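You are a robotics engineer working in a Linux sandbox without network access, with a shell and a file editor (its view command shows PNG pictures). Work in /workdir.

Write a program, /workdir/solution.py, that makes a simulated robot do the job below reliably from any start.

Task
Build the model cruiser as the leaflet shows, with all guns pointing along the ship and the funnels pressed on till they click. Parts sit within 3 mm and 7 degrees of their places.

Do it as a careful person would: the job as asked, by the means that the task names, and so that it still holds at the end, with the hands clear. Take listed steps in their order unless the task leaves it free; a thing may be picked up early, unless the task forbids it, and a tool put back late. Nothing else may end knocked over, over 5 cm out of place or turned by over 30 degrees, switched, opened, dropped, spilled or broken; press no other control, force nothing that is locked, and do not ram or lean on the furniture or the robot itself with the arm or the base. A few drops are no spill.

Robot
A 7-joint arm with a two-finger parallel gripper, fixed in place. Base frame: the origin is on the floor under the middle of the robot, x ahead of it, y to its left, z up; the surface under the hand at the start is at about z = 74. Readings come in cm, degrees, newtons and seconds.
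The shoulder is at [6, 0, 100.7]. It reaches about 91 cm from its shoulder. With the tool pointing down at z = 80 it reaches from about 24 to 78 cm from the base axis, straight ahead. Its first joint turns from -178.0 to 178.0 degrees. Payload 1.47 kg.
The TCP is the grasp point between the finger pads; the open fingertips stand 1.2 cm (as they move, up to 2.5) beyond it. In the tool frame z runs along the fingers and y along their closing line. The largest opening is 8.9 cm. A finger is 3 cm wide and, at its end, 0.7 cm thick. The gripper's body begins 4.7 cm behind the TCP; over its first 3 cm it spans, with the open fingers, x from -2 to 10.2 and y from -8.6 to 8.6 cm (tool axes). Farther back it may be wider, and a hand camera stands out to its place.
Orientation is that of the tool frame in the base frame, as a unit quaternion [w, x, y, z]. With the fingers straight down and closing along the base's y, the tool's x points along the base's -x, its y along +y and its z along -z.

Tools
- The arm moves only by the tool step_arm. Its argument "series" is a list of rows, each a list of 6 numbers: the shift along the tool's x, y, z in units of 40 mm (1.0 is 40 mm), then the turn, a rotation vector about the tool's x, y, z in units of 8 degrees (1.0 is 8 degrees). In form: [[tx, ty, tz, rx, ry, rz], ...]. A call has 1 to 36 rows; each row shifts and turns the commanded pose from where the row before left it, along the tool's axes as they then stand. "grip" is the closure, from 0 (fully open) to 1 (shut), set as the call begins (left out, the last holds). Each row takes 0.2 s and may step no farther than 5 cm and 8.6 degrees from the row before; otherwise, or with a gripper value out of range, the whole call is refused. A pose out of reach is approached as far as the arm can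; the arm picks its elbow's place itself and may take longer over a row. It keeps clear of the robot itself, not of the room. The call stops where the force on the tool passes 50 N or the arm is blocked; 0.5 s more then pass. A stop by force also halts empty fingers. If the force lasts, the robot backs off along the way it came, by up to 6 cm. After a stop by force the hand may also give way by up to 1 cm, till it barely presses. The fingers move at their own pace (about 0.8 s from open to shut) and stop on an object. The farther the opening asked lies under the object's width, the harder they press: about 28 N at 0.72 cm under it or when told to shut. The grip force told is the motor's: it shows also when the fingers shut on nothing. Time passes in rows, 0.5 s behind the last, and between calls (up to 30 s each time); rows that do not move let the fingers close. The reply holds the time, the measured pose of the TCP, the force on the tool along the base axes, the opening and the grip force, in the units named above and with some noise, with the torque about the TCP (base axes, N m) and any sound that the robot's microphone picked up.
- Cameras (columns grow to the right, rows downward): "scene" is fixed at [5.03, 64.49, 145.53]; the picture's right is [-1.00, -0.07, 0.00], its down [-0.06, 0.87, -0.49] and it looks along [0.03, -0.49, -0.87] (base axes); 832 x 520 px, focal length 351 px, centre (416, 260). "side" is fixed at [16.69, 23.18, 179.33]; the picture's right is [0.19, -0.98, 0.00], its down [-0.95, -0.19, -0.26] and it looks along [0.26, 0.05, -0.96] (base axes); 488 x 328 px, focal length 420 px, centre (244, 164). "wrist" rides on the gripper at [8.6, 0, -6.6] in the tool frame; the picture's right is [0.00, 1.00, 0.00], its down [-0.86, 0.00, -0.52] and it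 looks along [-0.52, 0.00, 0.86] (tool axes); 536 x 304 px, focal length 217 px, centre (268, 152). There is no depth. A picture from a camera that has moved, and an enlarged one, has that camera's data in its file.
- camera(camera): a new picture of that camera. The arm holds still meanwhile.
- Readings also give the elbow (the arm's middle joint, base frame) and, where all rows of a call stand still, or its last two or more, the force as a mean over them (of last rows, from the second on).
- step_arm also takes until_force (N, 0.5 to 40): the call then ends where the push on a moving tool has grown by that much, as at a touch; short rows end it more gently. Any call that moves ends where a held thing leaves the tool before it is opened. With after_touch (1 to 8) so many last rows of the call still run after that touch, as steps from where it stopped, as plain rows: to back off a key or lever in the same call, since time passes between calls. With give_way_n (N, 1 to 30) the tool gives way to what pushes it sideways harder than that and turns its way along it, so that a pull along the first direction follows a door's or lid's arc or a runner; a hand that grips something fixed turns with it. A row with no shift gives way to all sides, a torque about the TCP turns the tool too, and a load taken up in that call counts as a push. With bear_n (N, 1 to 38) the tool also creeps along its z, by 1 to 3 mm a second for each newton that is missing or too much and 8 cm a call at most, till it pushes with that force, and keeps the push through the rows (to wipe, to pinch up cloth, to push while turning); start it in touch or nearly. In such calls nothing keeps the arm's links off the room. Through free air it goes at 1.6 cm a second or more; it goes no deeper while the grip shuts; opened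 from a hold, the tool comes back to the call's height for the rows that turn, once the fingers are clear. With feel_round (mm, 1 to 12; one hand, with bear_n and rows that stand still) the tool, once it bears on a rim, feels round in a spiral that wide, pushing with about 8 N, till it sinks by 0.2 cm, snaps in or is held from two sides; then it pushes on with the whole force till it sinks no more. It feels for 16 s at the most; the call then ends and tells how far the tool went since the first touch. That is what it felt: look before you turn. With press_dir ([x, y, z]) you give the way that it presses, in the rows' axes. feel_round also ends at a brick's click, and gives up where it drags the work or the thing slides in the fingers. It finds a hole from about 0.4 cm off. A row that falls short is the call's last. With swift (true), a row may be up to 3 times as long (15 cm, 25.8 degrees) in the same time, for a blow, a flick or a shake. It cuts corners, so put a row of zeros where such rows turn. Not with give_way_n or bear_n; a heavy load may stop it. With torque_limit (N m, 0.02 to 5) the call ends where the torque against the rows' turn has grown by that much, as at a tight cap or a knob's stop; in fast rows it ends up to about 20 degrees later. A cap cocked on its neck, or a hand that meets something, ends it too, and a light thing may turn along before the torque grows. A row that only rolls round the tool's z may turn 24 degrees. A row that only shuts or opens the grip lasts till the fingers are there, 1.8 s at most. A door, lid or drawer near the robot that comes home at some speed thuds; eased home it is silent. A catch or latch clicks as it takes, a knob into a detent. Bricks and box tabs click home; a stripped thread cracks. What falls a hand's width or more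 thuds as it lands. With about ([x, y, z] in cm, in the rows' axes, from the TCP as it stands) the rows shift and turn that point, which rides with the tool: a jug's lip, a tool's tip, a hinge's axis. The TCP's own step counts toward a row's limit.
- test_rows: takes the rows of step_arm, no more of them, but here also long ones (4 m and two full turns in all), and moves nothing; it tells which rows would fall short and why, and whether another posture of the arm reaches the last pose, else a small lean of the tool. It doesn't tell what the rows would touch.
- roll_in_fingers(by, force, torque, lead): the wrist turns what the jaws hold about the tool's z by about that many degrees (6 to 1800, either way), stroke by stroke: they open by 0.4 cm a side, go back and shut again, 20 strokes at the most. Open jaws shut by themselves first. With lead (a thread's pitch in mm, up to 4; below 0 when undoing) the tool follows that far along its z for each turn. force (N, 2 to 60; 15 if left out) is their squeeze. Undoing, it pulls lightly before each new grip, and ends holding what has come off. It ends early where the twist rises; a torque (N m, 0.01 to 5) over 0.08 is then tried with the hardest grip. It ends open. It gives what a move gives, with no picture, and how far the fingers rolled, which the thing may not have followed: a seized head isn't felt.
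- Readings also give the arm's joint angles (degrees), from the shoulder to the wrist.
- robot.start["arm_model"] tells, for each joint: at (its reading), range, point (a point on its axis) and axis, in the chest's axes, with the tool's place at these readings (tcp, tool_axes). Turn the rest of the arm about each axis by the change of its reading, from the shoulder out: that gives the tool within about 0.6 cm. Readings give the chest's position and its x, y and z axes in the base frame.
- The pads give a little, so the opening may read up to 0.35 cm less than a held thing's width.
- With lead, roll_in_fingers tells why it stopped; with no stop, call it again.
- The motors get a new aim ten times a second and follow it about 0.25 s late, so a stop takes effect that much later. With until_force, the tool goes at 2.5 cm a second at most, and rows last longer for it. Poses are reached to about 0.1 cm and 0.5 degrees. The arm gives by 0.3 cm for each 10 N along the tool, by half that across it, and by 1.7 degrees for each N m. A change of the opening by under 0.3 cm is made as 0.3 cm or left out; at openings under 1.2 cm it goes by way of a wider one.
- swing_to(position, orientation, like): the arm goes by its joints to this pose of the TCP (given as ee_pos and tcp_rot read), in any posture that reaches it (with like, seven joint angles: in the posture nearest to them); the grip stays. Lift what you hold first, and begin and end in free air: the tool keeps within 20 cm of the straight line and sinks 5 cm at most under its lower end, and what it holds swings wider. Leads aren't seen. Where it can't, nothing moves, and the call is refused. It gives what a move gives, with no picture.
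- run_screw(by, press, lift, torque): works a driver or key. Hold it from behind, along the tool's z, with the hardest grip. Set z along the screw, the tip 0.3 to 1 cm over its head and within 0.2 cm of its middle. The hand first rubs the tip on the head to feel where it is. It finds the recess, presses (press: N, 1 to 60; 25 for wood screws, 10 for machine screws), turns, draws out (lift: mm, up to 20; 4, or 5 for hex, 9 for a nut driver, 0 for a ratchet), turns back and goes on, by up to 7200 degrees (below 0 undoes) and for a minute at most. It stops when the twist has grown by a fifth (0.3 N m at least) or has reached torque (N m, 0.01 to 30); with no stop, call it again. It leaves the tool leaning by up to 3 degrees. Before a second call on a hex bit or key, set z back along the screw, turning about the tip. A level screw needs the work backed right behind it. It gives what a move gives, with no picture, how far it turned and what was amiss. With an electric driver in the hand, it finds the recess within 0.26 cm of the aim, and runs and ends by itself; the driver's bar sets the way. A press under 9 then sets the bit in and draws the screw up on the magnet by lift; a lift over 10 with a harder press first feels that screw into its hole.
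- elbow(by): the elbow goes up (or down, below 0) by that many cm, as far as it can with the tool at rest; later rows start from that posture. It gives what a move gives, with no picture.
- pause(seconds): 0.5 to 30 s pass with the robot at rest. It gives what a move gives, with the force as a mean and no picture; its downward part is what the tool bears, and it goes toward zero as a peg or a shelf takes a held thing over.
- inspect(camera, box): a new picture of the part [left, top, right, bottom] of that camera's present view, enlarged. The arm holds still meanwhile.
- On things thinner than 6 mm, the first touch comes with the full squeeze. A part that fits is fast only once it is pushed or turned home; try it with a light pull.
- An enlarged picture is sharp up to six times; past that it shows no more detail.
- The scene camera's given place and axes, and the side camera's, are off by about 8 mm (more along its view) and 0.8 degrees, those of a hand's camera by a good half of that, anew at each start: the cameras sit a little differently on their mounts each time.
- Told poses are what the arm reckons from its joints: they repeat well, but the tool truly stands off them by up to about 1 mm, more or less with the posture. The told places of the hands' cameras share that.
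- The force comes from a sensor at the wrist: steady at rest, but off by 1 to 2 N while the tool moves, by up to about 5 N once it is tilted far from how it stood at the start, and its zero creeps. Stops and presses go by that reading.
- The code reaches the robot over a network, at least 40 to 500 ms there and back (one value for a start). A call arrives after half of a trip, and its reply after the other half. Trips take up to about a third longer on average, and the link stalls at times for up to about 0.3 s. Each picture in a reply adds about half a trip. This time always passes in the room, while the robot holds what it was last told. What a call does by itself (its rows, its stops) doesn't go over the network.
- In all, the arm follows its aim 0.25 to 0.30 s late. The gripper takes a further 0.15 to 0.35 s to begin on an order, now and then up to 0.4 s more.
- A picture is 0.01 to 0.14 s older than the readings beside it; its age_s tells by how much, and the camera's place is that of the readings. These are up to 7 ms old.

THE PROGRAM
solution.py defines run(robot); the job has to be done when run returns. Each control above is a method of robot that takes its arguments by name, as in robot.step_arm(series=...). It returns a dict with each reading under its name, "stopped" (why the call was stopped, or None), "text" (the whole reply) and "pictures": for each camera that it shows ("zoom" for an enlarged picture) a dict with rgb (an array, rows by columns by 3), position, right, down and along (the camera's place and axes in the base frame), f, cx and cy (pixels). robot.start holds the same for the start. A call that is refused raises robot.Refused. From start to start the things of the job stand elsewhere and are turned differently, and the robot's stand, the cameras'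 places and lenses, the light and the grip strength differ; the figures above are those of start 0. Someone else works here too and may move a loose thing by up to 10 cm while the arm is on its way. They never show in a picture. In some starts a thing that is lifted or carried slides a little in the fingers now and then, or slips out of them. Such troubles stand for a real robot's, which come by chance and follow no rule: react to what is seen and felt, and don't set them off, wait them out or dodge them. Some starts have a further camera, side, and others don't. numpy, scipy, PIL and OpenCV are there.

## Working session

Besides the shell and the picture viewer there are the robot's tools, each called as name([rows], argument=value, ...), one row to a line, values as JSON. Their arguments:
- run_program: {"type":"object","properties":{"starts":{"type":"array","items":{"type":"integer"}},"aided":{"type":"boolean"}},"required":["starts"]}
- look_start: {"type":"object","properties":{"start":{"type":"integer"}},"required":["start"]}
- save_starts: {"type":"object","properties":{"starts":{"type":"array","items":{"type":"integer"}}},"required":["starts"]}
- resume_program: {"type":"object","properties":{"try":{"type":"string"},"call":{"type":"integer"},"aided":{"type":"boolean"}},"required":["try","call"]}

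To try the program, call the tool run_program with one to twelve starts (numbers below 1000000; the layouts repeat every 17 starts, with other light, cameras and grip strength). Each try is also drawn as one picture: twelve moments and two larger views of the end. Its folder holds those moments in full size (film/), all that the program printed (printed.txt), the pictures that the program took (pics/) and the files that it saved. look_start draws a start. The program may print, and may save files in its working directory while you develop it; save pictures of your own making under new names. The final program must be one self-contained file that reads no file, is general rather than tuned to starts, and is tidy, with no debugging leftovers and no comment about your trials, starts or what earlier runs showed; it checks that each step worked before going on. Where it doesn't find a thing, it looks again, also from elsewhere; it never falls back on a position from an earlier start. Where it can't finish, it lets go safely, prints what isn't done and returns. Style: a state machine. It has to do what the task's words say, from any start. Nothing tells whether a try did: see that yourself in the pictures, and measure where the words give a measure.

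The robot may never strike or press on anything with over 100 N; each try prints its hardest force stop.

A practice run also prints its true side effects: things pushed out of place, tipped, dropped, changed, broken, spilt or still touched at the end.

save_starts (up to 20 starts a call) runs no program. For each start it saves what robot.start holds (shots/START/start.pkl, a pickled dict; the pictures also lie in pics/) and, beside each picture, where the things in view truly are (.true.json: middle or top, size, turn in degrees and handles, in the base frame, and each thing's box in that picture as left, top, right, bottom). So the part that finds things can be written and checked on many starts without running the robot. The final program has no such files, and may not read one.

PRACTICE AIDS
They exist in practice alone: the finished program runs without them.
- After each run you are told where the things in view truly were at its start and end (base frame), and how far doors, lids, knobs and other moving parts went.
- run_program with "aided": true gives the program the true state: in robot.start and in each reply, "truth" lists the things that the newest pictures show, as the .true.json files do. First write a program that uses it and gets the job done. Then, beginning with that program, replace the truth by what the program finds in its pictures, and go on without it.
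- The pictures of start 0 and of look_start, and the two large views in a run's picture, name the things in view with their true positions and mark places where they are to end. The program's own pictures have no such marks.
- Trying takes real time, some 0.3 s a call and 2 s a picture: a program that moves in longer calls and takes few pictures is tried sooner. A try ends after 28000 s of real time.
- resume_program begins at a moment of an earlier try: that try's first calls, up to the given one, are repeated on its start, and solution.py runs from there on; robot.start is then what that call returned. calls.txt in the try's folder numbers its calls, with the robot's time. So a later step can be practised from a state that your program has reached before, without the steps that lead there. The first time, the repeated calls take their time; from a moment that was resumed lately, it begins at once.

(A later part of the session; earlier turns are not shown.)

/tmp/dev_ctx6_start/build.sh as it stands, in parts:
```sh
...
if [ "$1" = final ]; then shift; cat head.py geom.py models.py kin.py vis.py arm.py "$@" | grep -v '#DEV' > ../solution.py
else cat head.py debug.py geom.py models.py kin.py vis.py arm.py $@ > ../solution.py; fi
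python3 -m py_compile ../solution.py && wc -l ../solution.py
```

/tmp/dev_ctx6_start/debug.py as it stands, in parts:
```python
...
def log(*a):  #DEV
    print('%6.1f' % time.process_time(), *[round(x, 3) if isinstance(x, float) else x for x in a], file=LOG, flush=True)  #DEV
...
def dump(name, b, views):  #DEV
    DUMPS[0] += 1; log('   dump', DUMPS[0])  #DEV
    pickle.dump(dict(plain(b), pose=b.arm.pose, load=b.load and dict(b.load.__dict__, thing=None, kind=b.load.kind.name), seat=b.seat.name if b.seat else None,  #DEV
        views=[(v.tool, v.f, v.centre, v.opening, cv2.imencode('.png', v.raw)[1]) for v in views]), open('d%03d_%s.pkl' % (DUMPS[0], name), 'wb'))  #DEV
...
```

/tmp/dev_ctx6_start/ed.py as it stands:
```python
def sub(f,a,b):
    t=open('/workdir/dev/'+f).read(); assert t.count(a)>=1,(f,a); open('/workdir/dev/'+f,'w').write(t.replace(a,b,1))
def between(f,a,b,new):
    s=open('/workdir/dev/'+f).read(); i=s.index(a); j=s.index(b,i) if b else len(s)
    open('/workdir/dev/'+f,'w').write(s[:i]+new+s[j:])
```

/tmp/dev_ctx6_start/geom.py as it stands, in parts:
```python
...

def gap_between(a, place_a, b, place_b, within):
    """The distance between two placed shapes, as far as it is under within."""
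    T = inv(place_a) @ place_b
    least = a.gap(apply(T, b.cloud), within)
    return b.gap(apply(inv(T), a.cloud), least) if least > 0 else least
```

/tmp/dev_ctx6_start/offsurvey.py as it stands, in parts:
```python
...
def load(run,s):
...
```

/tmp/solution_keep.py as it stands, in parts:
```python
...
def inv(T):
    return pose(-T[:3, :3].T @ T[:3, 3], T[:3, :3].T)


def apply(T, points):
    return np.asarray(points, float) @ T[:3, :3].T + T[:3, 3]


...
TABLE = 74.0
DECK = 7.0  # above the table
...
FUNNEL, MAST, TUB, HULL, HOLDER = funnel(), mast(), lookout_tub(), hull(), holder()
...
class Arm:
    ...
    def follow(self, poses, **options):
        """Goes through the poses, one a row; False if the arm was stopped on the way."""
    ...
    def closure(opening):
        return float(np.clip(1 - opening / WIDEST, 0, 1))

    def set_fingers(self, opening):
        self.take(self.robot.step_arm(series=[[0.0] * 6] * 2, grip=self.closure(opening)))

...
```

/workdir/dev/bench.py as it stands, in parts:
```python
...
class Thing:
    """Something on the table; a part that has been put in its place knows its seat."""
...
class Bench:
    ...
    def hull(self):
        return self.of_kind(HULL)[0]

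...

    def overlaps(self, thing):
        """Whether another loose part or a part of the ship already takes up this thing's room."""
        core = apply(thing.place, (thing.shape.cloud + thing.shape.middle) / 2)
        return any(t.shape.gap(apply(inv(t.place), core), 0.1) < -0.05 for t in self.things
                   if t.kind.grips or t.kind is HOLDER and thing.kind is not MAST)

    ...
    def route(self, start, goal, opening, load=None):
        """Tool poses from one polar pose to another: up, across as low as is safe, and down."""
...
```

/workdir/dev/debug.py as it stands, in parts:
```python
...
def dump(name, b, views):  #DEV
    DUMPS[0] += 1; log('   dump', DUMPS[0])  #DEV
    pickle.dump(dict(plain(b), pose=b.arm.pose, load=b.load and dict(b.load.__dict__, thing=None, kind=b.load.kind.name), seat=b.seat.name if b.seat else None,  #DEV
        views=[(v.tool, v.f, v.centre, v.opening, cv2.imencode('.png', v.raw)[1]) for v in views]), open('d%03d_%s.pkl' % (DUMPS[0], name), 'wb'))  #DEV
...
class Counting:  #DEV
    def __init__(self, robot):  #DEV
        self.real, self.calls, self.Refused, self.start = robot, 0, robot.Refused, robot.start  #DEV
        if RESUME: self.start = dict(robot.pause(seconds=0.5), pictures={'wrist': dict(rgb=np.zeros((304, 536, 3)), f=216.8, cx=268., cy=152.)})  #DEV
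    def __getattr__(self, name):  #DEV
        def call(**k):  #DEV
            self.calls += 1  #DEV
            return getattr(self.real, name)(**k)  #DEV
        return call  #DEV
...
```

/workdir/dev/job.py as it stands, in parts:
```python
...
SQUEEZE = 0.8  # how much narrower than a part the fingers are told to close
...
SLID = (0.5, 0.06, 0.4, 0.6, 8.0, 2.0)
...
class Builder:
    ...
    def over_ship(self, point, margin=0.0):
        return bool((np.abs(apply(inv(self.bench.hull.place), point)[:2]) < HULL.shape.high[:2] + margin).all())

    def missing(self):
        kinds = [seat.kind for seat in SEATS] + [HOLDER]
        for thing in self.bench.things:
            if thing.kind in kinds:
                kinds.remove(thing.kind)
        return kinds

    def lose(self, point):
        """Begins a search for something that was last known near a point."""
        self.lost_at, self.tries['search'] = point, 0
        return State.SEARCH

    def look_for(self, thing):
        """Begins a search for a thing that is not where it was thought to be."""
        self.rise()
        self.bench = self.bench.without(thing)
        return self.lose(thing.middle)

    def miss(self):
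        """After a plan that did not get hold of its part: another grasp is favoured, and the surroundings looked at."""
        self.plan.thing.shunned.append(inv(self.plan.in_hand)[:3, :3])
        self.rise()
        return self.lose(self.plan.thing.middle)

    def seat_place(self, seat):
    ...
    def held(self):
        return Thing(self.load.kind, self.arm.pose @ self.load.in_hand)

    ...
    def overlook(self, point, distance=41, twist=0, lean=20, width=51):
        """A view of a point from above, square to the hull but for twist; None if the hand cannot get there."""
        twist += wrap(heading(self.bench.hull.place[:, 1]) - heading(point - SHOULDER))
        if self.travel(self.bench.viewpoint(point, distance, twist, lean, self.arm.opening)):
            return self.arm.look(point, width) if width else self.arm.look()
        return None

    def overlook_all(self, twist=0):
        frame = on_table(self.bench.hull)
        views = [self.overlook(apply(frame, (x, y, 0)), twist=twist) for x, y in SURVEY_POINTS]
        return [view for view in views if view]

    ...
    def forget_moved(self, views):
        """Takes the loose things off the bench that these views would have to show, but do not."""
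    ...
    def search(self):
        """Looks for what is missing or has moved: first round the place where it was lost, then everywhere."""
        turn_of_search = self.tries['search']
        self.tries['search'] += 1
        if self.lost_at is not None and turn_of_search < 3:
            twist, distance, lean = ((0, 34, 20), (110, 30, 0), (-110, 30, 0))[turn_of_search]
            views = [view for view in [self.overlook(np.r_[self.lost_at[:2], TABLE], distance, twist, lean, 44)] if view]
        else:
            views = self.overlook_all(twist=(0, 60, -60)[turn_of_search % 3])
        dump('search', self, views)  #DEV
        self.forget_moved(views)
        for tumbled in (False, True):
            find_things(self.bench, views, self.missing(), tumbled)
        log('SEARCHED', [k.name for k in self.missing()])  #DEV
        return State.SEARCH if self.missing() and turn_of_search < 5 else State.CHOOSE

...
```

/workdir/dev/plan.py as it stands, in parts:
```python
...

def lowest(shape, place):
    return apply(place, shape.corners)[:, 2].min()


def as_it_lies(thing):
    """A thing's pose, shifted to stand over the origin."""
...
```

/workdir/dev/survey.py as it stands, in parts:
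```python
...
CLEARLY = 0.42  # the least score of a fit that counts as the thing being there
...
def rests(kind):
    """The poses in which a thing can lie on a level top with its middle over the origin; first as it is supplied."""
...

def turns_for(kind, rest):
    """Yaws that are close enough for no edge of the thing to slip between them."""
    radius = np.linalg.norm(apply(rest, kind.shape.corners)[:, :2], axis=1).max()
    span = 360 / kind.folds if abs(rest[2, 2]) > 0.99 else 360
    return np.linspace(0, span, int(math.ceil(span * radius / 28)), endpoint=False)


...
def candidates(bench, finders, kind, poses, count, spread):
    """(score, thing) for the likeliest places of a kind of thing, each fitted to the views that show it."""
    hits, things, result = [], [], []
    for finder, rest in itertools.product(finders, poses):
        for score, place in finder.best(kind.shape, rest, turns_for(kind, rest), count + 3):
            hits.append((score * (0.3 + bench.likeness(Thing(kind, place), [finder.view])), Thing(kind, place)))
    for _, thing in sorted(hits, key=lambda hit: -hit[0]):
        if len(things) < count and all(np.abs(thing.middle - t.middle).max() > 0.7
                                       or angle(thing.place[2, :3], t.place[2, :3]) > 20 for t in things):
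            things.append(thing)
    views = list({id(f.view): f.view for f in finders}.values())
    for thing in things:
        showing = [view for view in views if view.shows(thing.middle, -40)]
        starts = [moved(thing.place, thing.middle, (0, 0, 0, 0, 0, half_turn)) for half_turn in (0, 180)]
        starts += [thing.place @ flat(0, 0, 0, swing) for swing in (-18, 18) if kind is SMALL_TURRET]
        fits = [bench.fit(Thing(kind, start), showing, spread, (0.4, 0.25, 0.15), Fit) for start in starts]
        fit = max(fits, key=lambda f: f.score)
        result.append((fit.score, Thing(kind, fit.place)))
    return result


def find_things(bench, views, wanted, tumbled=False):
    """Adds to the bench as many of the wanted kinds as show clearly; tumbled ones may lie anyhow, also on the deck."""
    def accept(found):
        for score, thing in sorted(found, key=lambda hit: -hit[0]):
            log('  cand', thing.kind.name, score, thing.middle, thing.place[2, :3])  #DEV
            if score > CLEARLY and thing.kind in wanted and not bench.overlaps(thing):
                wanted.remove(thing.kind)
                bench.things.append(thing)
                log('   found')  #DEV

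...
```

```bash
cd /workdir; cp -r dev /tmp/dev_ctx7_start; cat dev/ed.py dev/b dev/build.sh dev/lg dev/ks
cat > /tmp/e.py <<'EOF'
exec(open('/workdir/dev/ed.py').read())
sub('bench.py','''    def overlaps(self, thing):''','''    def bedding(self, thing):
        """How likely, from 0 to 1, a thing is to lie so: neither sunk into something nor afloat."""
        points = apply(thing.place, thing.shape.cloud)
        gap = min([points[:, 2].min() - TABLE] + [t.shape.gap(apply(inv(t.place), points), 2.0) for t in self.things
                                                  if t.kind.name != 'obstacle'])
        return math.exp(-0.5 * ((gap - np.clip(gap, -0.2, 0.7)) / 0.4) ** 2)

    def overlaps(self, thing):''')
between('job.py','''        turn_of_search = self.tries['search']''','''        log('SEARCHED\'''','''        turn_of_search = self.tries['search']
        self.tries['search'] += 1
        if self.lost_at is not None and turn_of_search < 2:
            sides = [(110, 30, 0), (-110, 30, 0), (0, 30, 10)] if turn_of_search else [(0, 34, 20)]
            point = np.r_[self.lost_at[:2], TABLE + DECK * self.over_ship(self.lost_at, 2)]
            views = list(filter(None, (self.overlook(point, distance, twist, lean, 44) for twist, distance, lean in sides)))
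        else:
            views = self.overlook_all(twist=(60, -60, 0)[turn_of_search % 3])
        dump('search', self, views)  #DEV
        self.forget_moved(views)
        for tumbled in (False, True)[:1 + (len(views) > 1)]:
            find_things(self.bench, views, self.missing(), tumbled)
''')
sub('job.py','''        way = [arm.pose] + route
''','''        if TROUBLE and self.load: route = trouble(self, route)  #DEV
        way = [arm.pose] + route
''')
sub('survey.py','''        fit = max(fits, key=lambda f: f.score)
        result.append((fit.score, Thing(kind, fit.place)))
    return result
''','''        for fit in fits:
            fit.thing = Thing(kind, fit.place)
            fit.score *= bench.bedding(fit.thing)
        result.append(max(fits, key=evidence))
    return result
''')
sub('survey.py','''"""(score, thing) for the likeliest places of a kind of thing, each fitted to the views that show it."""''','''"""Fits, each with its thing, for the likeliest places of a kind of thing."""''')
sub('survey.py','''def on_table(hull):''','''def evidence(fit):
    """How much speaks for a fit: of two that agree with the pictures, the one that explains more of them."""
    return (fit.score - 0.3) * math.sqrt(fit.length)


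def on_table(hull):''')
between('survey.py','''    def accept(found):''','''    wanted, frame = list''','''    def accept(fits):
        for fit in sorted(fits, key=evidence, reverse=True):
            log('  cand', fit.thing.kind.name, fit.score, fit.match, evidence(fit), fit.thing.middle, fit.thing.place[2, :3])  #DEV
            if fit.score > CLEARLY and fit.thing.kind in wanted and not bench.overlaps(fit.thing):
                wanted.remove(fit.thing.kind)
                bench.things.append(fit.thing)
                log('   found')  #DEV

''')
sub('survey.py','''            accept([(fit.score, Thing(MAST, fit.place))])''','''            fit.thing = Thing(MAST, fit.place)
            accept([fit])''')
open('/workdir/dev/debug.py','a').write('''TROUBLE = 0  #DEV
DROPS = {}  #DEV
def trouble(b, route):  #DEV
    rng = DROPS.setdefault('rng', np.random.default_rng(int(1000 * abs(b.bench.hull.place[0, 3])) % 9973))  #DEV
    if b.seat.name in DROPS or len(route) < 8 or not b.load.final: return route  #DEV
    DROPS[b.seat.name] = 1  #DEV
    if rng.random() > TROUBLE: return route  #DEV
    k = min(int(len(route) * rng.uniform(0.3, 1.0)), len(route) - 2)  #DEV
    b.arm.follow(route[:k]); log('TROUBLE', b.seat.name, k, len(route), b.held().middle)  #DEV
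    b.arm.follow(route[k:k + 3] + route[k + 2:k + 3] * 2, grip=b.arm.closure(b.load.width + 0.6)); b.arm.set_fingers(b.load.width - SQUEEZE)  #DEV
    return route[k + 3:] or route[-1:]  #DEV
''')
sub('debug.py',"pose=b.arm.pose, load=","pose=b.arm.pose, truth=b.robot.truths[-len(views):], load=")
sub('debug.py',"            return getattr(self.real, name)(**k)  #DEV","""            r = getattr(self.real, name)(**k)  #DEV
            if name in ('inspect', 'camera'): self.truths.append(r.get('truth'))  #DEV
            return r  #DEV""")
sub('debug.py',"        self.real, self.calls,","        self.truths = []  #DEV\n        self.real, self.calls,")
EOF
python3 /tmp/e.py && dev/b && grep -n "find_things\|candidates(" dev/*.py | cut -c1-140
```

```text
def sub(f,a,b):
    t=open('/workdir/dev/'+f).read(); assert t.count(a)>=1,(f,a); open('/workdir/dev/'+f,'w').write(t.replace(a,b,1))
def between(f,a,b,new):
    s=open('/workdir/dev/'+f).read(); i=s.index(a); j=s.index(b,i) if b else len(s)
    open('/workdir/dev/'+f,'w').write(s[:i]+new+s[j:])
#!/bin/bash
/workdir/dev/build.sh $1 bench.py survey.py plan.py job.py
#!/bin/bash
# usage: build.sh [final] modules...
cd /workdir/dev
if [ "$1" = final ]; then shift; cat head.py geom.py models.py kin.py vis.py arm.py "$@" | grep -v '#DEV' > ../solution.py
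else cat head.py debug.py geom.py models.py kin.py vis.py arm.py $@ > ../solution.py; fi
python3 -m py_compile ../solution.py && wc -l ../solution.py
#!/bin/bash
# lg run [pattern]: the log without moves
for d in /workdir/runs/$1*; do echo "=== $d"; grep -E "^ *[0-9]+\.[0-9] (${2:-[A-Z]})" $d/log.txt | grep -v "STATE" | cut -c8-${W:-170}; done
#!/usr/bin/env python3
# ks run cols n1 n2 ... : sheet of kept overlays
import sys,glob,cv2,numpy as np
run,cols=sys.argv[1],int(sys.argv[2]); ims=[]
for n in sys.argv[3:]:
    a,_,b=n.partition('-')
    for k in range(int(a),int(b or a)+1):
        for f in glob.glob(f'/workdir/runs/{run}*/k{k:03d}_*.jpg'):
            im=cv2.imread(f); cv2.putText(im,f.split('/')[-1][1:-4],(4,16),0,.55,(0,0,255),2); ims.append(im)
while len(ims)%cols: ims.append(np.zeros_like(ims[0]))
cv2.imwrite('/workdir/v/m.png',np.vstack([np.hstack(ims[i:i+cols]) for i in range(0,len(ims),cols)]))
2156 ../solution.py
dev/job.py:387:        find_things(bench, views, self.missing())
dev/job.py:419:            find_things(self.bench, views, self.missing(), tumbled)
dev/survey.py:140:def candidates(bench, finders, kind, poses, count, spread):
dev/survey.py:163:def find_things(bench, views, wanted, tumbled=False):
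dev/survey.py:180:        accept([hit for kind in kinds for hit in candidates(
```

```bash
cd /workdir; cat > /tmp/e.py <<'EOF'
exec(open('/workdir/dev/ed.py').read())
sub('job.py','''        for tumbled in (False, True)[:1 + (len(views) > 1)]:
            find_things(self.bench, views, self.missing(), tumbled)
''','''        find_things(self.bench, views, self.missing(), tumbled=len(views) > 1)
''')
sub('job.py','''    def lose(self, point):
        """Begins a search for something that was last known near a point."""
        self.lost_at, self.tries['search'] = point, 0
''','''    def lose(self, point, tumbled=True):
        """Begins a search for something that was last known near a point; one view may do if it is likely to stand."""
        self.lost_at, self.tries['search'] = point, int(tumbled)
''')
sub('job.py','''        return self.lose(thing.middle)

''','''        return self.lose(thing.middle, tumbled=not as_supplied(thing))

''')
sub('job.py','''        return self.lose(self.plan.thing.middle)
''','''        return self.lose(self.plan.thing.middle, tumbled=not as_supplied(self.plan.thing))
''')
sub('survey.py','''def turns_for(kind, rest):''','''def as_supplied(thing):
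    """Whether a thing lies on the table the way up in which it came."""
    return (abs(thing.place[2, 2] - rests(thing.kind)[0][2, 2]) < 0.02
            and lowest(thing.shape, thing.place) < TABLE + 0.5)


def turns_for(kind, rest):''')
sub('plan.py','''def lowest(shape, place):
    return apply(place, shape.corners)[:, 2].min()


''','')
sub('geom.py','''def gap_between(a''','''def lowest(shape, place):
    return apply(place, shape.corners)[:, 2].min()


def gap_between(a''')
EOF
python3 /tmp/e.py && dev/b && sed -i 's/^TROUBLE = 0 /TROUBLE = 0.6 /' solution.py && grep -n '^TROUBLE' solution.py
```

```text
2161 ../solution.py
67:TROUBLE = 0.6  #DEV
```

run_program(starts=[42,43,44,47], aided=true)

```text
start 42: the program ran to its end; ended at 4327 s after 2144 calls; force stops 0; side effects: none; picture: runs/028_start42/film.png
truly, at the start (base frame, cm): cruiser hull middle [55.8, 3.3, 78.3], turned -90.0 degrees; small turret middle [57.4, 32.6, 74.7], turned -79.0 degrees; small turret middle [28.3, 0.8, 74.7], turned -10.0 degrees; small turret middle [36.2, -11.4, 74.7], turned -175.0 degrees; small turret middle [65.9, -14.8, 74.7], turned 155.0 degrees; twin turret middle [66.1, 4.0, 74.8], turned -102.0 degrees; lifeboat middle [30.8, 31.1, 74.7], turned 51.0 degrees; twin turret middle [36.4, -4.8, 74.8], turned -24.0 degrees; lifeboat middle [38.4, -17.7, 74.7], turned -55.0 degrees; deckhouse middle [45.9, -2.8, 75.4], turned -93.0 degrees; bridge middle [41.3, 26.5, 75.0], turned 42.0 degrees; wheelhouse middle [29.4, 8.0, 74.9], turned -138.0 degrees; mast middle [37.5, -27.1, 80.5], turned -65.0 degrees; lookout tub middle [46.1, 16.1, 74.6], turned 105.0 degrees; mast middle [41.8, -25.0, 80.5], turned -65.0 degrees; lookout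 tub middle [33.8, 23.4, 74.6], turned -125.0 degrees
truly, at the end (base frame, cm): cruiser hull middle [55.8, 3.3, 78.3], turned -90.0 degrees; small turret middle [36.6, -5.0, 74.7], turned -150.0 degrees; small turret middle [52.5, -5.8, 81.7], turned 90.0 degrees; small turret middle [59.2, -5.8, 81.7], turned 91.0 degrees; small turret middle [59.1, 12.3, 81.7], turned -90.0 degrees; twin turret middle [55.8, -16.0, 82.2], turned 90.0 degrees; lifeboat middle [33.6, 26.3, 74.8], turned -17.0 degrees; twin turret middle [55.8, 22.5, 82.2], turned -90.0 degrees; lifeboat middle [52.4, 3.3, 81.7], turned -90.0 degrees; deckhouse middle [55.8, 3.3, 82.4], turned -90.0 degrees; bridge middle [43.5, 22.2, 75.7], turned -108.0 degrees; wheelhouse middle [32.6, -13.1, 74.9], turned 180.0 degrees; mast middle [47.1, -7.2, 75.1], turned -57.0 degrees; lookout tub middle [46.1, 16.1, 74.6], turned 105.0 degrees; mast middle [41.6, -25.0, 80.5], turned -66.0 degrees; lookout tub middle [33.8, 23.3, 74.6], turned -123.0 degrees
Not done: fore small turret, port; starboard lifeboat; bridge; wheelhouse; fore mast; aft mast; fore lookout tub; aft lookout tub

start 43: the program ran to its end; ended at 2049 s after 949 calls; force stops 0; side effects: none; picture: runs/028_start43/film.png
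truly, at the start (base frame, cm): cruiser hull middle [44.2, 48.8, 78.3], turned -45.0 degrees; small turret middle [37.6, 67.4, 74.7], turned -44.0 degrees; small turret middle [14.4, 56.0, 74.7], turned 27.0 degrees; small turret middle [29.5, 32.5, 74.7], turned 133.0 degrees; small turret middle [28.8, 39.6, 74.7], turned -48.0 degrees; twin turret middle [6.8, 50.5, 74.8], turned 4.0 degrees; lifeboat middle [20.5, 51.7, 74.7], turned 98.0 degrees; twin turret middle [52.1, 11.5, 74.8], turned -140.0 degrees; lifeboat middle [68.2, 41.2, 74.7], turned -12.0 degrees; deckhouse middle [36.9, 41.8, 75.4], turned -47.0 degrees; bridge middle [14.9, 47.6, 75.0], turned -145.0 degrees; wheelhouse middle [41.8, 21.3, 74.9], turned 5.0 degrees; mast middle [58.1, 17.4, 80.5], turned -67.0 degrees; lookout tub middle [36.1, 23.3, 74.6], turned 92.0 degrees; mast middle [62.5, 19.3, 80.5], turned -67.0 degrees; lookout tub middle [23.8, 68.8, 74.6], turned 108.0 degrees
truly, at the end (base frame, cm): cruiser hull middle [44.2, 48.8, 78.3], turned -45.0 degrees; small turret middle [48.3, 40.1, 81.7], turned 135.0 degrees; small turret middle [35.5, 52.9, 81.7], turned -44.0 degrees; small turret middle [40.2, 57.6, 81.7], turned -46.0 degrees; small turret middle [26.5, 40.5, 74.8], turned -125.0 degrees; twin turret middle [30.6, 62.4, 82.2], turned -45.0 degrees; lifeboat middle [41.8, 46.4, 81.7], turned -45.0 degrees; twin turret middle [57.8, 35.2, 82.2], turned 134.0 degrees; lifeboat middle [15.5, 54.8, 74.8], turned 6.0 degrees; deckhouse middle [43.1, 49.4, 83.4], turned -38.0 degrees; bridge middle [14.9, 47.6, 75.0], turned -145.0 degrees; wheelhouse middle [41.8, 21.3, 74.9], turned 5.0 degrees; mast middle [46.1, 56.1, 74.4], turned -124.0 degrees; lookout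 tub middle [36.1, 23.3, 74.6], turned 92.0 degrees; mast middle [62.2, 19.1, 80.5], turned -67.0 degrees; lookout tub middle [23.8, 68.8, 74.6], turned 108.0 degrees
Not done: aft small turret, starboard; starboard lifeboat; deckhouse; bridge; wheelhouse; fore funnel; middle funnel; aft funnel; fore mast; aft mast; fore lookout tub; aft lookout tub

start 44: the program ran to its end; ended at 4317 s after 1755 calls; force stops 0; side effects: none; picture: runs/028_start44/film.png
truly, at the start (base frame, cm): cruiser hull middle [49.6, 50.6, 78.3], turned -46.0 degrees; small turret middle [30.3, 56.4, 74.7], turned 111.0 degrees; small turret middle [19.1, 50.2, 74.7], turned -27.0 degrees; small turret middle [81.3, 29.8, 74.7], turned 41.0 degrees; small turret middle [55.1, 16.2, 74.7], turned 74.0 degrees; twin turret middle [22.6, 42.1, 74.8], turned -46.0 degrees; lifeboat middle [44.0, 43.4, 74.7], turned -54.0 degrees; twin turret middle [58.1, 24.1, 74.8], turned 147.0 degrees; lifeboat middle [51.3, 21.7, 74.7], turned 46.0 degrees; deckhouse middle [42.9, 37.8, 75.4], turned -45.0 degrees; bridge middle [16.4, 58.6, 75.0], turned -69.0 degrees; wheelhouse middle [42.9, 29.3, 74.9], turned -154.0 degrees; mast middle [66.1, 16.3, 80.5], turned -22.0 degrees; lookout tub middle [49.0, 13.2, 74.6], turned 3.0 degrees; mast middle [67.9, 20.7, 80.5], turned -22.0 degrees; lookout tub middle [53.2, 60.7, 74.6], turned 127.0 degrees
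truly, at the end (base frame, cm): cruiser hull middle [49.7, 50.6, 78.3], turned -46.0 degrees; small turret middle [42.2, 57.1, 81.8], turned -2.0 degrees; small turret middle [41.0, 54.8, 81.7], turned -46.0 degrees; small turret middle [47.0, 25.0, 74.7], turned 30.0 degrees; small turret middle [55.8, 35.3, 74.7], turned -62.0 degrees; twin turret middle [63.0, 36.7, 82.2], turned 134.0 degrees; lifeboat middle [47.2, 48.2, 81.7], turned -44.0 degrees; twin turret middle [36.3, 64.4, 82.2], turned -46.0 degrees; lifeboat middle [23.3, 54.6, 74.8], turned 144.0 degrees; deckhouse middle [37.2, 37.8, 75.4], turned -150.0 degrees; bridge middle [16.4, 58.6, 75.0], turned -69.0 degrees; wheelhouse middle [42.9, 29.2, 74.9], turned -154.0 degrees; mast middle [40.6, 60.2, 87.1], turned -121.0 degrees; lookout tub middle [34.4, 43.5, 74.6], turned 150.0 degrees; mast middle [58.7, 41.2, 87.1], turned -91.0 degrees; lookout tub middle [40.6, 60.3, 89.8], turned 141.0 degrees
Not done: fore small turret, starboard; aft small turret, port; aft small turret, starboard; starboard lifeboat; deckhouse; bridge; wheelhouse; fore funnel; middle funnel; aft funnel; fore lookout tub; aft lookout tub

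start 47: the program ran to its end; ended at 2722 s after 1219 calls; force stops 0; side effects: none; picture: runs/028_start47/film.png
truly, at the start (base frame, cm): cruiser hull middle [44.2, 48.8, 78.3], turned -45.0 degrees; small turret middle [7.4, 48.9, 74.7], turned -161.0 degrees; small turret middle [19.9, 57.0, 74.7], turned 44.0 degrees; small turret middle [31.2, 36.7, 74.7], turned -90.0 degrees; small turret middle [70.6, 27.9, 74.7], turned -167.0 degrees; twin turret middle [14.7, 46.9, 74.8], turned -132.0 degrees; lifeboat middle [41.5, 64.6, 74.7], turned 172.0 degrees; twin turret middle [53.0, 24.7, 74.8], turned -75.0 degrees; lifeboat middle [33.0, 30.6, 74.7], turned -148.0 degrees; deckhouse middle [34.7, 43.5, 75.4], turned -49.0 degrees; bridge middle [29.8, 76.2, 75.0], turned -151.0 degrees; wheelhouse middle [24.9, 71.6, 74.9], turned 140.0 degrees; mast middle [59.2, 16.6, 80.5], turned -38.0 degrees; lookout tub middle [65.0, 41.1, 74.6], turned 173.0 degrees; mast middle [62.2, 20.4, 80.5], turned -38.0 degrees; lookout tub middle [18.8, 62.6, 74.6], turned -141.0 degrees
truly, at the end (base frame, cm): 
Not done: aft small turret, starboard; starboard lifeboat; deckhouse; bridge; wheelhouse; fore funnel; middle funnel; aft funnel; aft lookout tub
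```

```bash
cd /workdir; grep -E "TROUBLE|DROPPED|found|PLAN|GIVEN|MISSED|SEARCHED|WRONG|GONE|NO |NOT |dump.*xx|SEEN|GRIP" -B0 runs/028_start42/log.txt | cut -c8-150 | head -90
```

```text
   found

   found

   found

   found

   found

   found

   found

   found

   found

   found

   found

   found

   found

   found

   found

   found

   found

   found

   found

PLAN small turret cost 0.2 w 1.9/3.6 lean 0 0 str 52.9 41.0 tw -69 -76 tilt 0.0 pad [0.  0.  2.8] at [57.45 32.52 74.8 ] True

SEEN 0.749 0.758 [-0.04  0.08  0.    0.1  -0.    0.26  0.  ]

GRIP 1.89 1.9 20.7 [0.04 0.06 0.02]

PLAN small turret cost 0.2 w 1.9/3.6 lean 0 0 str 53.0 47.3 tw 11 -78 tilt 0.0 pad [0.  0.  2.8] at [ 65.82 -14.82  74.78] True

SEEN 0.761 0.789 [ 0.06  0.01  0.04  0.11 -0.06 -0.25  0.  ]

GRIP 1.89 1.9 27.6 [-0.09 -0.11 -0.  ]

PLAN small turret cost 1.0 w 1.9/3.6 lean 7 8 str 26.7 40.4 tw -21 74 tilt 0.0 pad [0.5 0.  3. ] at [ 36.18 -11.41  74.79] True

SEEN 0.058 0.143 [ 0.31  0.07 -0.01 -0.01 -0.   -3.72 -0.  ]

   found

SEARCHED []

PLAN small turret cost 1.9 w 1.9/3.6 lean 15 15 str 22.2 39.9 tw 7 -75 tilt 0.0 pad [ 1.  -0.   2.9] at [28.3   0.77 74.79] True

SEEN 0.769 0.769 [ 0.02 -0.    0.03  0.06 -0.14  0.37  0.  ]

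GRIP 1.89 1.9 27.8 [ 0.06  0.   -0.06]

PLAN small turret cost 2.9 w 1.9/3.6 lean 15 15 str 18.4 47.5 tw -39 68 tilt 0.0 pad [1.  0.  2.9] at [28.28 -5.1  74.8 ] True

SEEN 0.75 0.752 [-0.03 -0.06  0.   -0.01 -0.04  0.44  0.  ]

GRIP 1.89 1.9 28.1 [ 0.03 -0.07  0.03]

PLAN lifeboat cost 0.9 w 1.6/3.3 lean 0 0 str 32.2 39.7 tw 1 -86 tilt 0.0 pad [0.  0.  2.8] at [30.88 31.03 74.75] True

SEEN 0.365 0.86 [-0.02  0.05 -0.02 -0.06 -0.06 -0.01  0.01]

GRIP 1.55 1.6 18.3 [-0.02 -0.01  0.03]

TROUBLE port lifeboat 5 15 [30.84 31.11 90.89]

DROPPED lifeboat CARRY [ 32.25  32.75 109.99] 

SEARCHED ['lifeboat']

SEARCHED ['lifeboat']

SEARCHED ['lifeboat']

SEARCHED ['lifeboat']

   found
```

```bash
cd /workdir; cat > dev/tl <<'EOF'
#!/usr/bin/env python3
# tl run [from] [to]: the story of a run in short
import sys,re
L=open(f'/workdir/runs/{sys.argv[1]}/log.txt').read().split('\n'); out=[]; prev=''
for l in L:
    l=l[7:]
    if re.match('TROUBLE|DROPPED|GIVEN|MISSED|WRONG|GONE|NO |NOT |REFUSED|FOUND|SLID',l): out.append(l[:90])
    elif l.startswith('PLAN'): out.append(re.sub(r' w .* at ',' ',l)[:80])
    elif l.startswith('STATE SEARCH'): out.append('search c'+l.split()[-1])
    elif l.startswith('   dump') and prev.startswith('search'): out[-1]+=' d'+l.split()[-1]
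    elif l.startswith('   found') and any('TROUBLE' in o for o in out): out[-1]+=' FOUND'+cand
    elif l.startswith('SEEN'): out[-1]+=' seen '+' '.join(l.split()[1:3])
    elif l.startswith('CHECK') and out and out[-1].startswith('PLAN'): out[-1]+=' check '+('ok' if ' True ' in l else 'BAD')
    elif l.startswith('  cand'): cand=l[6:]
    prev=out[-1] if out and l.startswith('STATE SEARCH') else prev if l.startswith('   .') or l.startswith('NO') else ''
a=next((i for i,o in enumerate(out) if o.startswith('TROUBLE')),0)
lo=int(sys.argv[2]) if len(sys.argv)>2 else 0; hi=int(sys.argv[3]) if len(sys.argv)>3 else 10**6
print('\n'.join(re.sub(' +',' ',o) for o in out[a:][lo:hi])); print(len(out)-a)
EOF
chmod +x dev/tl; dev/tl 028_start42 0 75
```

```text
TROUBLE port lifeboat 5 15 [30.84 31.11 90.89]
DROPPED lifeboat CARRY [ 32.25 32.75 109.99] 
search c149 d14
search c160 d15
search c180 d16
search c200 d17
search c222 d18 FOUND lifeboat 0.479 0.479 0.957 [ 53.22 -27.97 74.81] [-0.02 -0.05 -1. ]
PLAN lifeboat cost 1.6 [ 38.43 -17.75 74.67] True seen 0.75 0.877 check ok
PLAN twin turret cost 5.4 [66.05 3.93 74.89] False seen 0.783 0.801
PLAN lifeboat cost 1.3 [ 53.22 -27.97 74.81] False seen 0.073 0.183
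search c293 d24
search c302 d25 FOUND lifeboat 0.535 0.535 1.186 [56.5 25.37 81.79] [-0.03 -0.03 -1. ]
PLAN funnel cost 1.1 [63.98 19.16 75.23] False seen 0.51 0.876
PLAN lifeboat cost 0.7 [56.5 25.37 81.79] False seen 0.126 0.301
search c348 d27 FOUND lifeboat 0.543 0.558 1.752 [70.56 22.11 74.7 ] [0.04 0.09 0.99]
PLAN lifeboat cost 5.9 [70.56 22.11 74.7 ] True seen 0.195 0.479
search c365 d28
search c368 d29 FOUND lifeboat 0.426 0.529 1.142 [70.75 13.07 75.22] [ 0. 1. -0.01]
GIVEN UP starboard lifeboat
PLAN twin turret cost 0.8 [36.44 -4.79 74.86] True seen 0.784 0.786
TROUBLE fore twin turret 14 19 [51.3 11.11 86.12]
DROPPED twin turret CARRY [55.74 22.43 86.06] 
search c393 d30 FOUND twin turret 0.718 0.733 4.117 [52.5 16.46 81.72] [ 0.02 -0.02 1. ]
WRONG fore small turret, port
PLAN small turret cost 0.9 [52.12 12.18 81.84] True seen 0.82 0.829
SLID small turret [-0.07 0.01 0.08 -0.09 5.48 -0.27]
SLID small turret [-0.05 0.01 0.06 -0.29 6.51 -0.54]
SLID small turret [-0.17 0. 0.2 0.02 9.24 -0.01]
SLID small turret [ 0.03 -0. -0.05 0.06 4.67 -0.21]
SLID small turret [-0.03 0. 0.03 -0.06 5.15 -0.07]
PLAN small turret cost 1.5 [36.57 -5.08 74.81] True seen 0.752 0.764
SLID small turret [-0.06 0. -0.02 -0.05 6.2 -0.31]
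SLID small turret [-0.07 0. -0.01 -0.08 6.18 -0.28]
WRONG fore small turret, port
PLAN small turret cost 0.7 [52.42 12.08 82.35] True seen 0.813 0.814
SLID small turret [-0.13 0.02 0.12 -0.03 6.69 -0.32]
SLID small turret [-0.02 -0. -0.02 0.25 5.09 0.21]
SLID small turret [-0.34 0.02 0.47 0.23 12.21 -0.65]
SLID small turret [ 0.01 -0. -0.04 -0.01 5.75 -0.36]
SLID small turret [-0.37 0.01 0.48 0.1 8.3 0.47]
PLAN small turret cost 1.5 [36.57 -5.08 74.81] True seen 0.767 0.779
SLID small turret [-0.08 0. -0. -0.06 6.18 -0.26]
SLID small turret [-0.02 -0. -0.06 -0.06 5.07 -0.12]
SLID small turret [-0.12 0. 0.04 -0.08 7.05 -0.18]
PLAN small turret cost 1.1 [36.57 -5.08 74.81] True seen 0.671 0.673
SLID small turret [-0.07 0.01 0.04 -0.12 7.32 -0.41]
SLID small turret [-0.07 0.01 0.04 0. 6.14 -0.25]
SLID small turret [-0.2 0.01 0.23 -0.06 8.15 -0.49]
SLID small turret [-0.05 -0. 0.03 -0.01 4.1 0.11]
PLAN small turret cost 1.5 [36.57 -5.08 74.81] True seen 0.769 0.78
SLID small turret [-0.08 0. -0. -0.03 7.05 -0.19]
SLID small turret [-0.04 -0. -0.03 -0.08 4.87 0.06]
SLID small turret [-0.14 0. 0.09 -0.12 7.19 -0.29]
PLAN small turret cost 1.1 [36.57 -5.08 74.81] True seen 0.684 0.686
SLID small turret [-0.08 0.02 0.08 -0.08 6.16 -0.14]
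SLID small turret [-0.06 -0. 0.03 -0.12 4.55 -0.08]
SLID small turret [-0.19 0.01 0.2 -0.01 9.28 -0.31]
SLID small turret [ 0.07 0. -0.13 -0.16 4.6 -0.54]
SLID small turret [-0.09 0. 0.07 -0.25 5.41 -1. ]
SLID small turret [-0.28 0.01 0.38 -0.09 8.01 -0.06]
PLAN small turret cost 1.5 [36.57 -5.08 74.81] True seen 0.76 0.771
SLID small turret [-0.06 0. -0.02 -0.03 5.98 -0.27]
SLID small turret [-0.08 0. 0. -0.1 6.16 -0.18]
SLID small turret [-0.08 0. -0.03 -0.06 7.34 -0.08]
GIVEN UP fore small turret, port
PLAN twin turret cost 5.1 [52.5 16.46 81.72] True seen 0.841 0.841
PLAN twin turret cost 5.1 [52.84 15.87 81.9 ] True seen 0.85 0.854 check ok
PLAN twin turret cost 0.8 [38.59 16.91 74.92] True seen 0.729 0.737
TROUBLE aft twin turret 27 35 [55.08 -5.97 85.98]
DROPPED twin turret CARRY [ 55.83 -16.04 86.09] 
search c983 d120 FOUND twin turret 0.789 0.808 5.071 [57.37 -8.23 81.84] [0.17 0.04 0.98]
PLAN twin turret cost 6.4 [57.37 -8.23 81.84] True seen 0.83 0.83
MISSED [-0.06 0.05 0.05]
search c1014 d124
PLAN twin turret cost 7.8 [57.39 -8.22 81.95] True seen 0.786 0.789
197
```

```bash
cd /workdir; dev/tl 028_start42 75 | grep -v SLID | head -120 | cut -c1-130
```

```text
PLAN twin turret cost 7.1 [57.74 -8.73 81.84] True seen 0.827 0.827 check ok
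PLAN deckhouse cost 4.4 [45.86 -2.77 75.4 ] True seen 0.764 0.786
TROUBLE deckhouse 4 11 [45.77 -2.81 85.82]
DROPPED deckhouse CARRY [55.87 3.24 87.02] 
search c1064 d128 FOUND deckhouse 0.718 0.731 8.383 [46.07 -3.46 75.4 ] [-0. -0.07 1. ]
PLAN deckhouse cost 4.2 [46.07 -3.46 75.4 ] True seen 0.771 0.779 check ok
PLAN bridge cost 0.5 [41.27 26.47 75.05] True seen 0.951 0.959
TROUBLE bridge 8 25 [43.22 25.24 87.94]
DROPPED bridge CARRY [55.7 11.99 87.95] 
search c1121 d135
GONE lifeboat [70.75 13.07 75.22] FOUND lifeboat 0.42 0.533 0.823 [46.67 22.61 75.25] [ 0.1 -0.17 0.98]
search c1130 d136 FOUND bridge 0.528 0.536 1.511 [ 26.81 -20.89 75.03] [-0.2 0.02 -0.98]
PLAN funnel cost 0.9 [ 27.27 -15.55 75.22] False seen 0.581 0.836
PLAN funnel cost 0.5 [ 34.57 -13.08 75.24] False seen 0.652 0.9
PLAN bridge cost 1.0 [ 26.81 -20.89 75.03] False seen 0.248 0.278
search c1204 d142
search c1213 d143 FOUND bridge 0.468 0.486 1.434 [26.84 1.84 75.1 ] [-0.21 -0.06 -0.98]
PLAN wheelhouse cost 1.8 [29.46 7.96 74.84] False seen 0.913 0.919
PLAN funnel cost 0.7 [36.09 5.57 75.21] False seen 0.604 0.877
PLAN funnel cost 0.6 [36.58 4.92 75.24] False seen 0.668 0.893
PLAN funnel cost 0.6 [36.58 4.92 75.24] False seen 0.655 0.878
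PLAN funnel cost 0.6 [36.58 4.92 75.24] False seen 0.667 0.889
GIVEN UP bridge
PLAN funnel cost 6.4 [36.6 30.92 75.24] False seen 0.658 0.891
PLAN funnel cost 5.9 [36.6 30.92 75.24] True seen 0.466 0.531
PLAN funnel cost 6.7 [36. 30.88 74.83] True seen 0.72 0.767 check ok
PLAN funnel cost 6.5 [38.59 16.91 75.24] False seen 0.65 0.899
PLAN funnel cost 5.9 [36.6 30.92 75.24] True seen 0.675 0.764
TROUBLE middle funnel 12 40 [40.75 28.11 94.14]
DROPPED funnel CARRY [55.74 2.26 93.7 ] 
search c1411 d155
GONE lifeboat [46.67 22.61 75.25] FOUND funnel 0.721 0.796 3.108 [39.94 28.17 75.12] [-1. 0.03 -0.01] FOUND lifeboat 0.449 0.506 1
PLAN lifeboat cost 4.5 [46.91 24.5 74.67] False seen 0.116 0.29
search c1436 d159
search c1445 d160
GONE bridge [26.84 1.84 75.1 ] FOUND bridge 0.479 0.497 1.533 [26.83 1.72 74.99] [-0.21 -0.01 -0.98]
search c1465 d161 FOUND lifeboat 0.505 0.511 1.394 [46.06 22.75 75.23] [0.06 0.01 1. ]
PLAN funnel cost 6.6 [39.94 28.17 75.12] True seen 0.747 0.765 check ok
PLAN funnel cost 6.5 [36.58 4.92 75.24] False seen 0.654 0.886
PLAN funnel cost 5.9 [36.6 30.92 75.24] True seen 0.681 0.777
TROUBLE aft funnel 16 39 [45.11 23.55 94.33]
DROPPED funnel CARRY [55.81 -2.14 93.57] 
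search c1541 d166
GONE lifeboat [46.06 22.75 75.23] FOUND funnel 0.516 0.651 1.442 [48.02 23.67 75.44] [-1. 0.02 -0.03]
search c1550 d167
GONE bridge [26.83 1.72 74.99] FOUND bridge 0.467 0.472 1.159 [ 42.79 -30.77 75.2 ] [-0.21 -0. -0.98]
search c1570 d168
search c1590 d169
GONE bridge [ 42.79 -30.77 75.2 ] FOUND bridge 0.505 0.509 0.952 [ 56.14 -30.77 75.06] [-0.18 0.01 -0.98]
search c1612 d170
PLAN funnel cost 7.3 [48.02 23.67 75.44] False seen 0.434 0.609
PLAN funnel cost 5.9 [36.6 30.92 75.24] True seen 0.24 0.493
search c1667 d175 FOUND funnel 0.874 0.922 2.607 [36.52 30.97 75.25] [-1. -0. -0.]
search c1670 d176
search c1679 d177
search c1699 d178 FOUND lifeboat 0.435 0.441 1.091 [43.94 23.1 74.81] [ 0.16 -0.11 -0.98]
PLAN funnel cost 5.9 [36.52 30.97 75.25] True seen 0.649 0.778 check ok
PLAN mast cost 0.1 [ 37.45 -27.05 80.47] True seen 0.699 0.86
TROUBLE fore mast 13 30 [ 40.17 -13.96 96.81]
DROPPED mast CARRY [56.01 16.3 91.87] 
search c1759 d182
GONE lifeboat [43.94 23.1 74.81] FOUND mast 0.571 0.817 1.692 [47.09 -7.34 75.01] [-1. 0. 0.09]
search c1770 d183
search c1790 d184
search c1810 d185
search c1832 d186 FOUND lifeboat 0.512 0.512 0.902 [56.56 25.39 81.78] [-0.02 -0.04 -1. ]
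PLAN mast cost 0.1 [ 41.8 -25.05 80.48] True
NOT THERE [ 0.24 0.34 0.82 -0.69 0.83 0.07] [[-34.81 -0.37 0. 132.79 -0.4 46.8
search c1867 d190
GONE bridge [ 56.14 -30.77 75.06]
search c1877 d191 FOUND bridge 0.463 0.48 1.38 [26.78 3.21 75.02] [-0.21 -0.03 -0.98]
PLAN mast cost 0.1 [ 41.8 -25.05 80.48] True
NOT THERE [-0.22 -0.24 0.85 0.51 -0.52 -0.51] [[-34.81 -0.37 0. 132.79 -0.4 46.8
search c1912 d195
PLAN mast cost 0.1 [ 41.8 -25.05 80.48] True
NOT THERE [ 0.09 -0.32 0.86 0.85 0.09 -0.09] [[ -34.81 -0.37 0. 132.79 -0.4 
search c1933 d199
PLAN mast cost 0.1 [ 41.8 -25.05 80.48] True
NOT THERE [ 0.01 0.41 0.83 -0.41 0.37 0.29] [[-34.81 -0.37 0. 132.79 -0.4 46.8
search c1954 d203
PLAN mast cost 0.1 [ 41.8 -25.05 80.48] True
NOT THERE [ 0.28 -0.26 0.83 0.64 0.62 0.02] [[ -34.81 -0.37 0. 132.79 -0.4 
search c1977 d207
PLAN mast cost 0.1 [ 41.8 -25.05 80.48] True
NOT THERE [-0.29 0.36 0.85 -0.69 -0.36 0.26] [[-34.81 -0.37 0. 132.79 -0.4 46.8
search c1998 d211
PLAN mast cost 0.1 [ 41.8 -25.05 80.48] True
NOT THERE [-0.36 -0.02 0.85 0.07 -0.99 0.09] [[-34.81 -0.37 0. 132.79 -0.4 46.8
search c2010 d212
PLAN mast cost 0.1 [ 41.8 -25.05 80.48] True
NOT THERE [-0.27 -0.15 0.81 0.25 -0.88 0.32] [[-34.81 -0.37 0. 132.79 -0.4 46.8
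search c2022 d213
GIVEN UP fore mast
PLAN mast cost 0.1 [ 41.8 -25.05 80.48] True
NOT THERE [-0.31 0.24 0.85 -0.68 -0.25 -0.14] [[-34.81 -0.37 0. 132.79 -0.4 46.8
search c2034 d214
PLAN mast cost 0.5 [ 41.8 -25.05 80.48] True
NOT THERE [ 0.33 0.16 0.84 -0.83 0.79 0.09] [[-34.81 -0.37 0. 132.79 -0.4 46.8
search c2046 d215
PLAN mast cost 1.5 [ 41.8 -25.05 80.48] True
NOT THERE [ 0.38 -0.18 0.82 0.52 0.33 0.16] [[ -34.81 -0.37 0. 132.79 -0.4 
search c2060 d216
PLAN mast cost 1.6 [ 41.8 -25.05 80.48] True
NOT THERE [-0.19 -0.3 0.85 0.73 -0.47 -0.15] [[-34.81 -0.37 0. 132.79 -0.4 46.8
search c2072 d217
PLAN mast cost 1.6 [ 41.8 -25.05 80.48] True
NOT THERE [ 0.22 0.36 0.83 -0.64 0.61 -0.15] [[-34.81 -0.37 0. 132.79 -0.4 46.8
search c2084 d218
PLAN mast cost 1.6 [ 41.8 -25.05 80.48] True
NOT THERE [ 0.12 -0.45 0.83 0.95 0.16 -0.25] [[ -34.81 -0.37 0. 132.79 -0.4 
search c2097 d219
PLAN mast cost 1.6 [ 41.8 -25.05 80.48] True
NOT THERE [-0.39 0.21 0.83 -0.55 -0.88 -0.04] [[-34.81 -0.37 0. 132.79 -0.4 46.8
search c2109 d220
PLAN mast cost 1.6 [ 41.8 -25.05 80.48] True
NOT THERE [ 0.32 -0.28 0.85 0.73 0.55 -0.23] [[ -34.81 -0.37 0. 132.79 -0.4 
search c2122 d221
PLAN mast cost 1.6 [ 41.8 -25.05 80.48] True
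NOT THERE [-0.36 -0.25 0.86 0.38 -0.54 -0.14] [[-34.81 -0.37 0. 132.79 -0.4 46.8
search c2134 d222
```

```bash
cd /workdir; dev/tl 028_start43 | grep -v SLID | cut -c1-130 | head -75
```

```text
TROUBLE fore small turret, starboard 11 17 [37. 52.4 87.01]
DROPPED small turret CARRY [40.23 57.51 85.62] 
search c95 d5 FOUND small turret 0.729 0.802 2.899 [39.09 56.52 81.79] [ 0.16 -0.99 0.01]
PLAN small turret cost 1.2 [39.09 56.52 81.79] False seen 0.807 0.832
search c122 d7 FOUND small turret 0.678 0.687 2.592 [26.6 40.39 74.71] [ 0.15 -0.99 0.01]
PLAN small turret cost 0.7 [29.52 32.39 74.79] True seen 0.782 0.799 check ok
PLAN small turret cost 8.1 [37.67 67.37 74.78] True seen 0.347 0.821
TROUBLE aft small turret, port 14 37 [42.64 59.23 87.12]
DROPPED small turret CARRY [48.35 40.03 85.6 ] 
search c165 d11 FOUND small turret 0.717 0.729 2.837 [60.34 43.89 74.65] [ 0.03 -0.02 1. ]
PLAN small turret cost 1.9 [60.34 43.89 74.65] True seen 0.831 0.901 check ok
PLAN funnel cost 0.6 [17.59 38.55 75.24] False seen 0.571 0.915
PLAN deckhouse cost 4.2 [36.97 41.72 75.43] False seen 0.702 0.781
PLAN deckhouse cost 1.4 [21.07 40.56 75.39] False seen 0.798 0.862
PLAN deckhouse cost 1.4 [21.07 40.56 75.39] False seen 0.799 0.862
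PLAN deckhouse cost 1.4 [21.07 40.56 75.39] False seen 0.795 0.863
PLAN deckhouse cost 1.4 [21.07 40.56 75.39] False seen 0.789 0.861
PLAN deckhouse cost 1.4 [21.07 40.56 75.39] False seen 0.796 0.862
PLAN deckhouse cost 1.4 [21.07 40.56 75.39] False seen 0.801 0.864
PLAN deckhouse cost 1.4 [21.07 40.56 75.39] False seen 0.795 0.86
GIVEN UP aft small turret, starboard
PLAN lifeboat cost 0.3 [20.63 51.69 74.71] True seen 0.566 0.861 check ok
PLAN lifeboat cost 2.0 [68.17 41.04 74.72] True seen 0.69 0.906
TROUBLE starboard lifeboat 8 15 [62.84 44.42 85.31]
DROPPED lifeboat CARRY [46.59 51.09 85.36] 
search c388 d28 FOUND lifeboat 0.487 0.837 1.71 [56.39 46.02 74.81] [0.03 1. 0.09]
PLAN lifeboat cost 1.1 [56.39 46.02 74.81] False seen 0.444 0.895
search c422 d32
search c431 d33
search c451 d34 FOUND lifeboat 0.437 0.49 0.652 [37.39 75.06 74.75] [ 0.02 -0. 1. ]
PLAN lifeboat cost 8.0 [37.39 75.06 74.75] True seen 0.29 0.36
search c476 d35 FOUND lifeboat 0.463 0.487 0.702 [40.81 78.73 74.74] [-0. 0. 1.]
GIVEN UP starboard lifeboat
PLAN twin turret cost 0.2 [ 6.88 50.48 74.92] True seen 0.759 0.777 check ok
PLAN twin turret cost 0.9 [52.01 11.37 74.92] True seen 0.775 0.812 check ok
PLAN deckhouse cost 4.1 [21.07 40.56 75.39] True seen 0.77 0.817
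TROUBLE deckhouse 19 22 [40.33 48.37 86.84]
DROPPED deckhouse CARRY [44.27 48.73 87.04] 
search c541 d42 FOUND deckhouse 0.43 0.834 1.74 [43.03 49.09 82.68] [-0.01 -0.15 -0.99]
GIVEN UP deckhouse
PLAN mast cost 0.1 [58.01 17.24 80.44] True seen 0.66 0.907
TROUBLE fore mast 19 24 [43.91 49.85 93.54]
DROPPED mast CARRY [35. 58.05 93.48] 
search c581 d48 FOUND mast 0.591 0.807 1.993 [46.09 56.01 74.38] [-1. 0.07 0. ]
PLAN mast cost 0.1 [62.43 19.13 80.43] True
NOT THERE [-0.27 -0.05 0.81 -0.26 -0.33 0.23] [[18.75 29.01 0. 92.02 -0.07 59.38 -4.5
search c609 d54
PLAN mast cost 0.1 [62.43 19.13 80.43] True
NOT THERE [-0.14 -0.23 0.8 0.5 -0.7 0.18] [[ 18.75 29.01 0. 92.02 -0.07 59.3
search c637 d60
PLAN mast cost 0.1 [62.43 19.13 80.43] True
NOT THERE [ 0.14 -0.3 0.81 0.81 0.29 0.07] [[ 18.75 29.01 0. 92.02 -0.07 
search c667 d66
PLAN mast cost 0.1 [62.43 19.13 80.43] True
NOT THERE [-0.2 0.22 0.81 -0.7 -0.33 0.07] [[18.75 29.01 0. 92.02 -0.07 59.38 55.4
search c700 d72
PLAN mast cost 0.1 [62.43 19.13 80.43] True
NOT THERE [-0.24 0.06 0.8 -0.21 -0.8 -0.08] [[18.75 29.01 0. 92.02 -0.07 59.38 25.4
search c731 d78
PLAN mast cost 0.1 [62.43 19.13 80.43] True
NOT THERE [ 0.06 0.24 0.82 -0.3 0.01 0.09] [[ 18.75 29.01 0. 92.02 -0.07 59.3
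search c763 d84
PLAN mast cost 0.1 [62.43 19.13 80.43] True
NOT THERE [-0.14 -0.4 0.79 0.6 -0.25 0.45] [[ 18.75 29.01 0. 92.02 -0.07 59.3
search c795 d90
PLAN mast cost 0.1 [62.43 19.13 80.43] True
NOT THERE [-0.06 0.23 0.8 -0.7 0.04 -0.21] [[18.75 29.01 0. 92.02 -0.07 59.38 85.4
search c825 d96
GIVEN UP fore mast
PLAN mast cost 0.7 [62.43 19.13 80.43] True
NOT THERE [ 0.23 -0.1 0.84 0.33 0.91 0.38] [[ 18.75 29.01 0. 92.02 -0.07 
search c839 d97
PLAN mast cost 1.1 [62.43 19.13 80.43] True
NOT THERE [ 0.25 0.12 0.83 -0.58 0.46 0.33] [[ 18.75 29.01 0. 92.02 -0.07 59.3
search c853 d98
```

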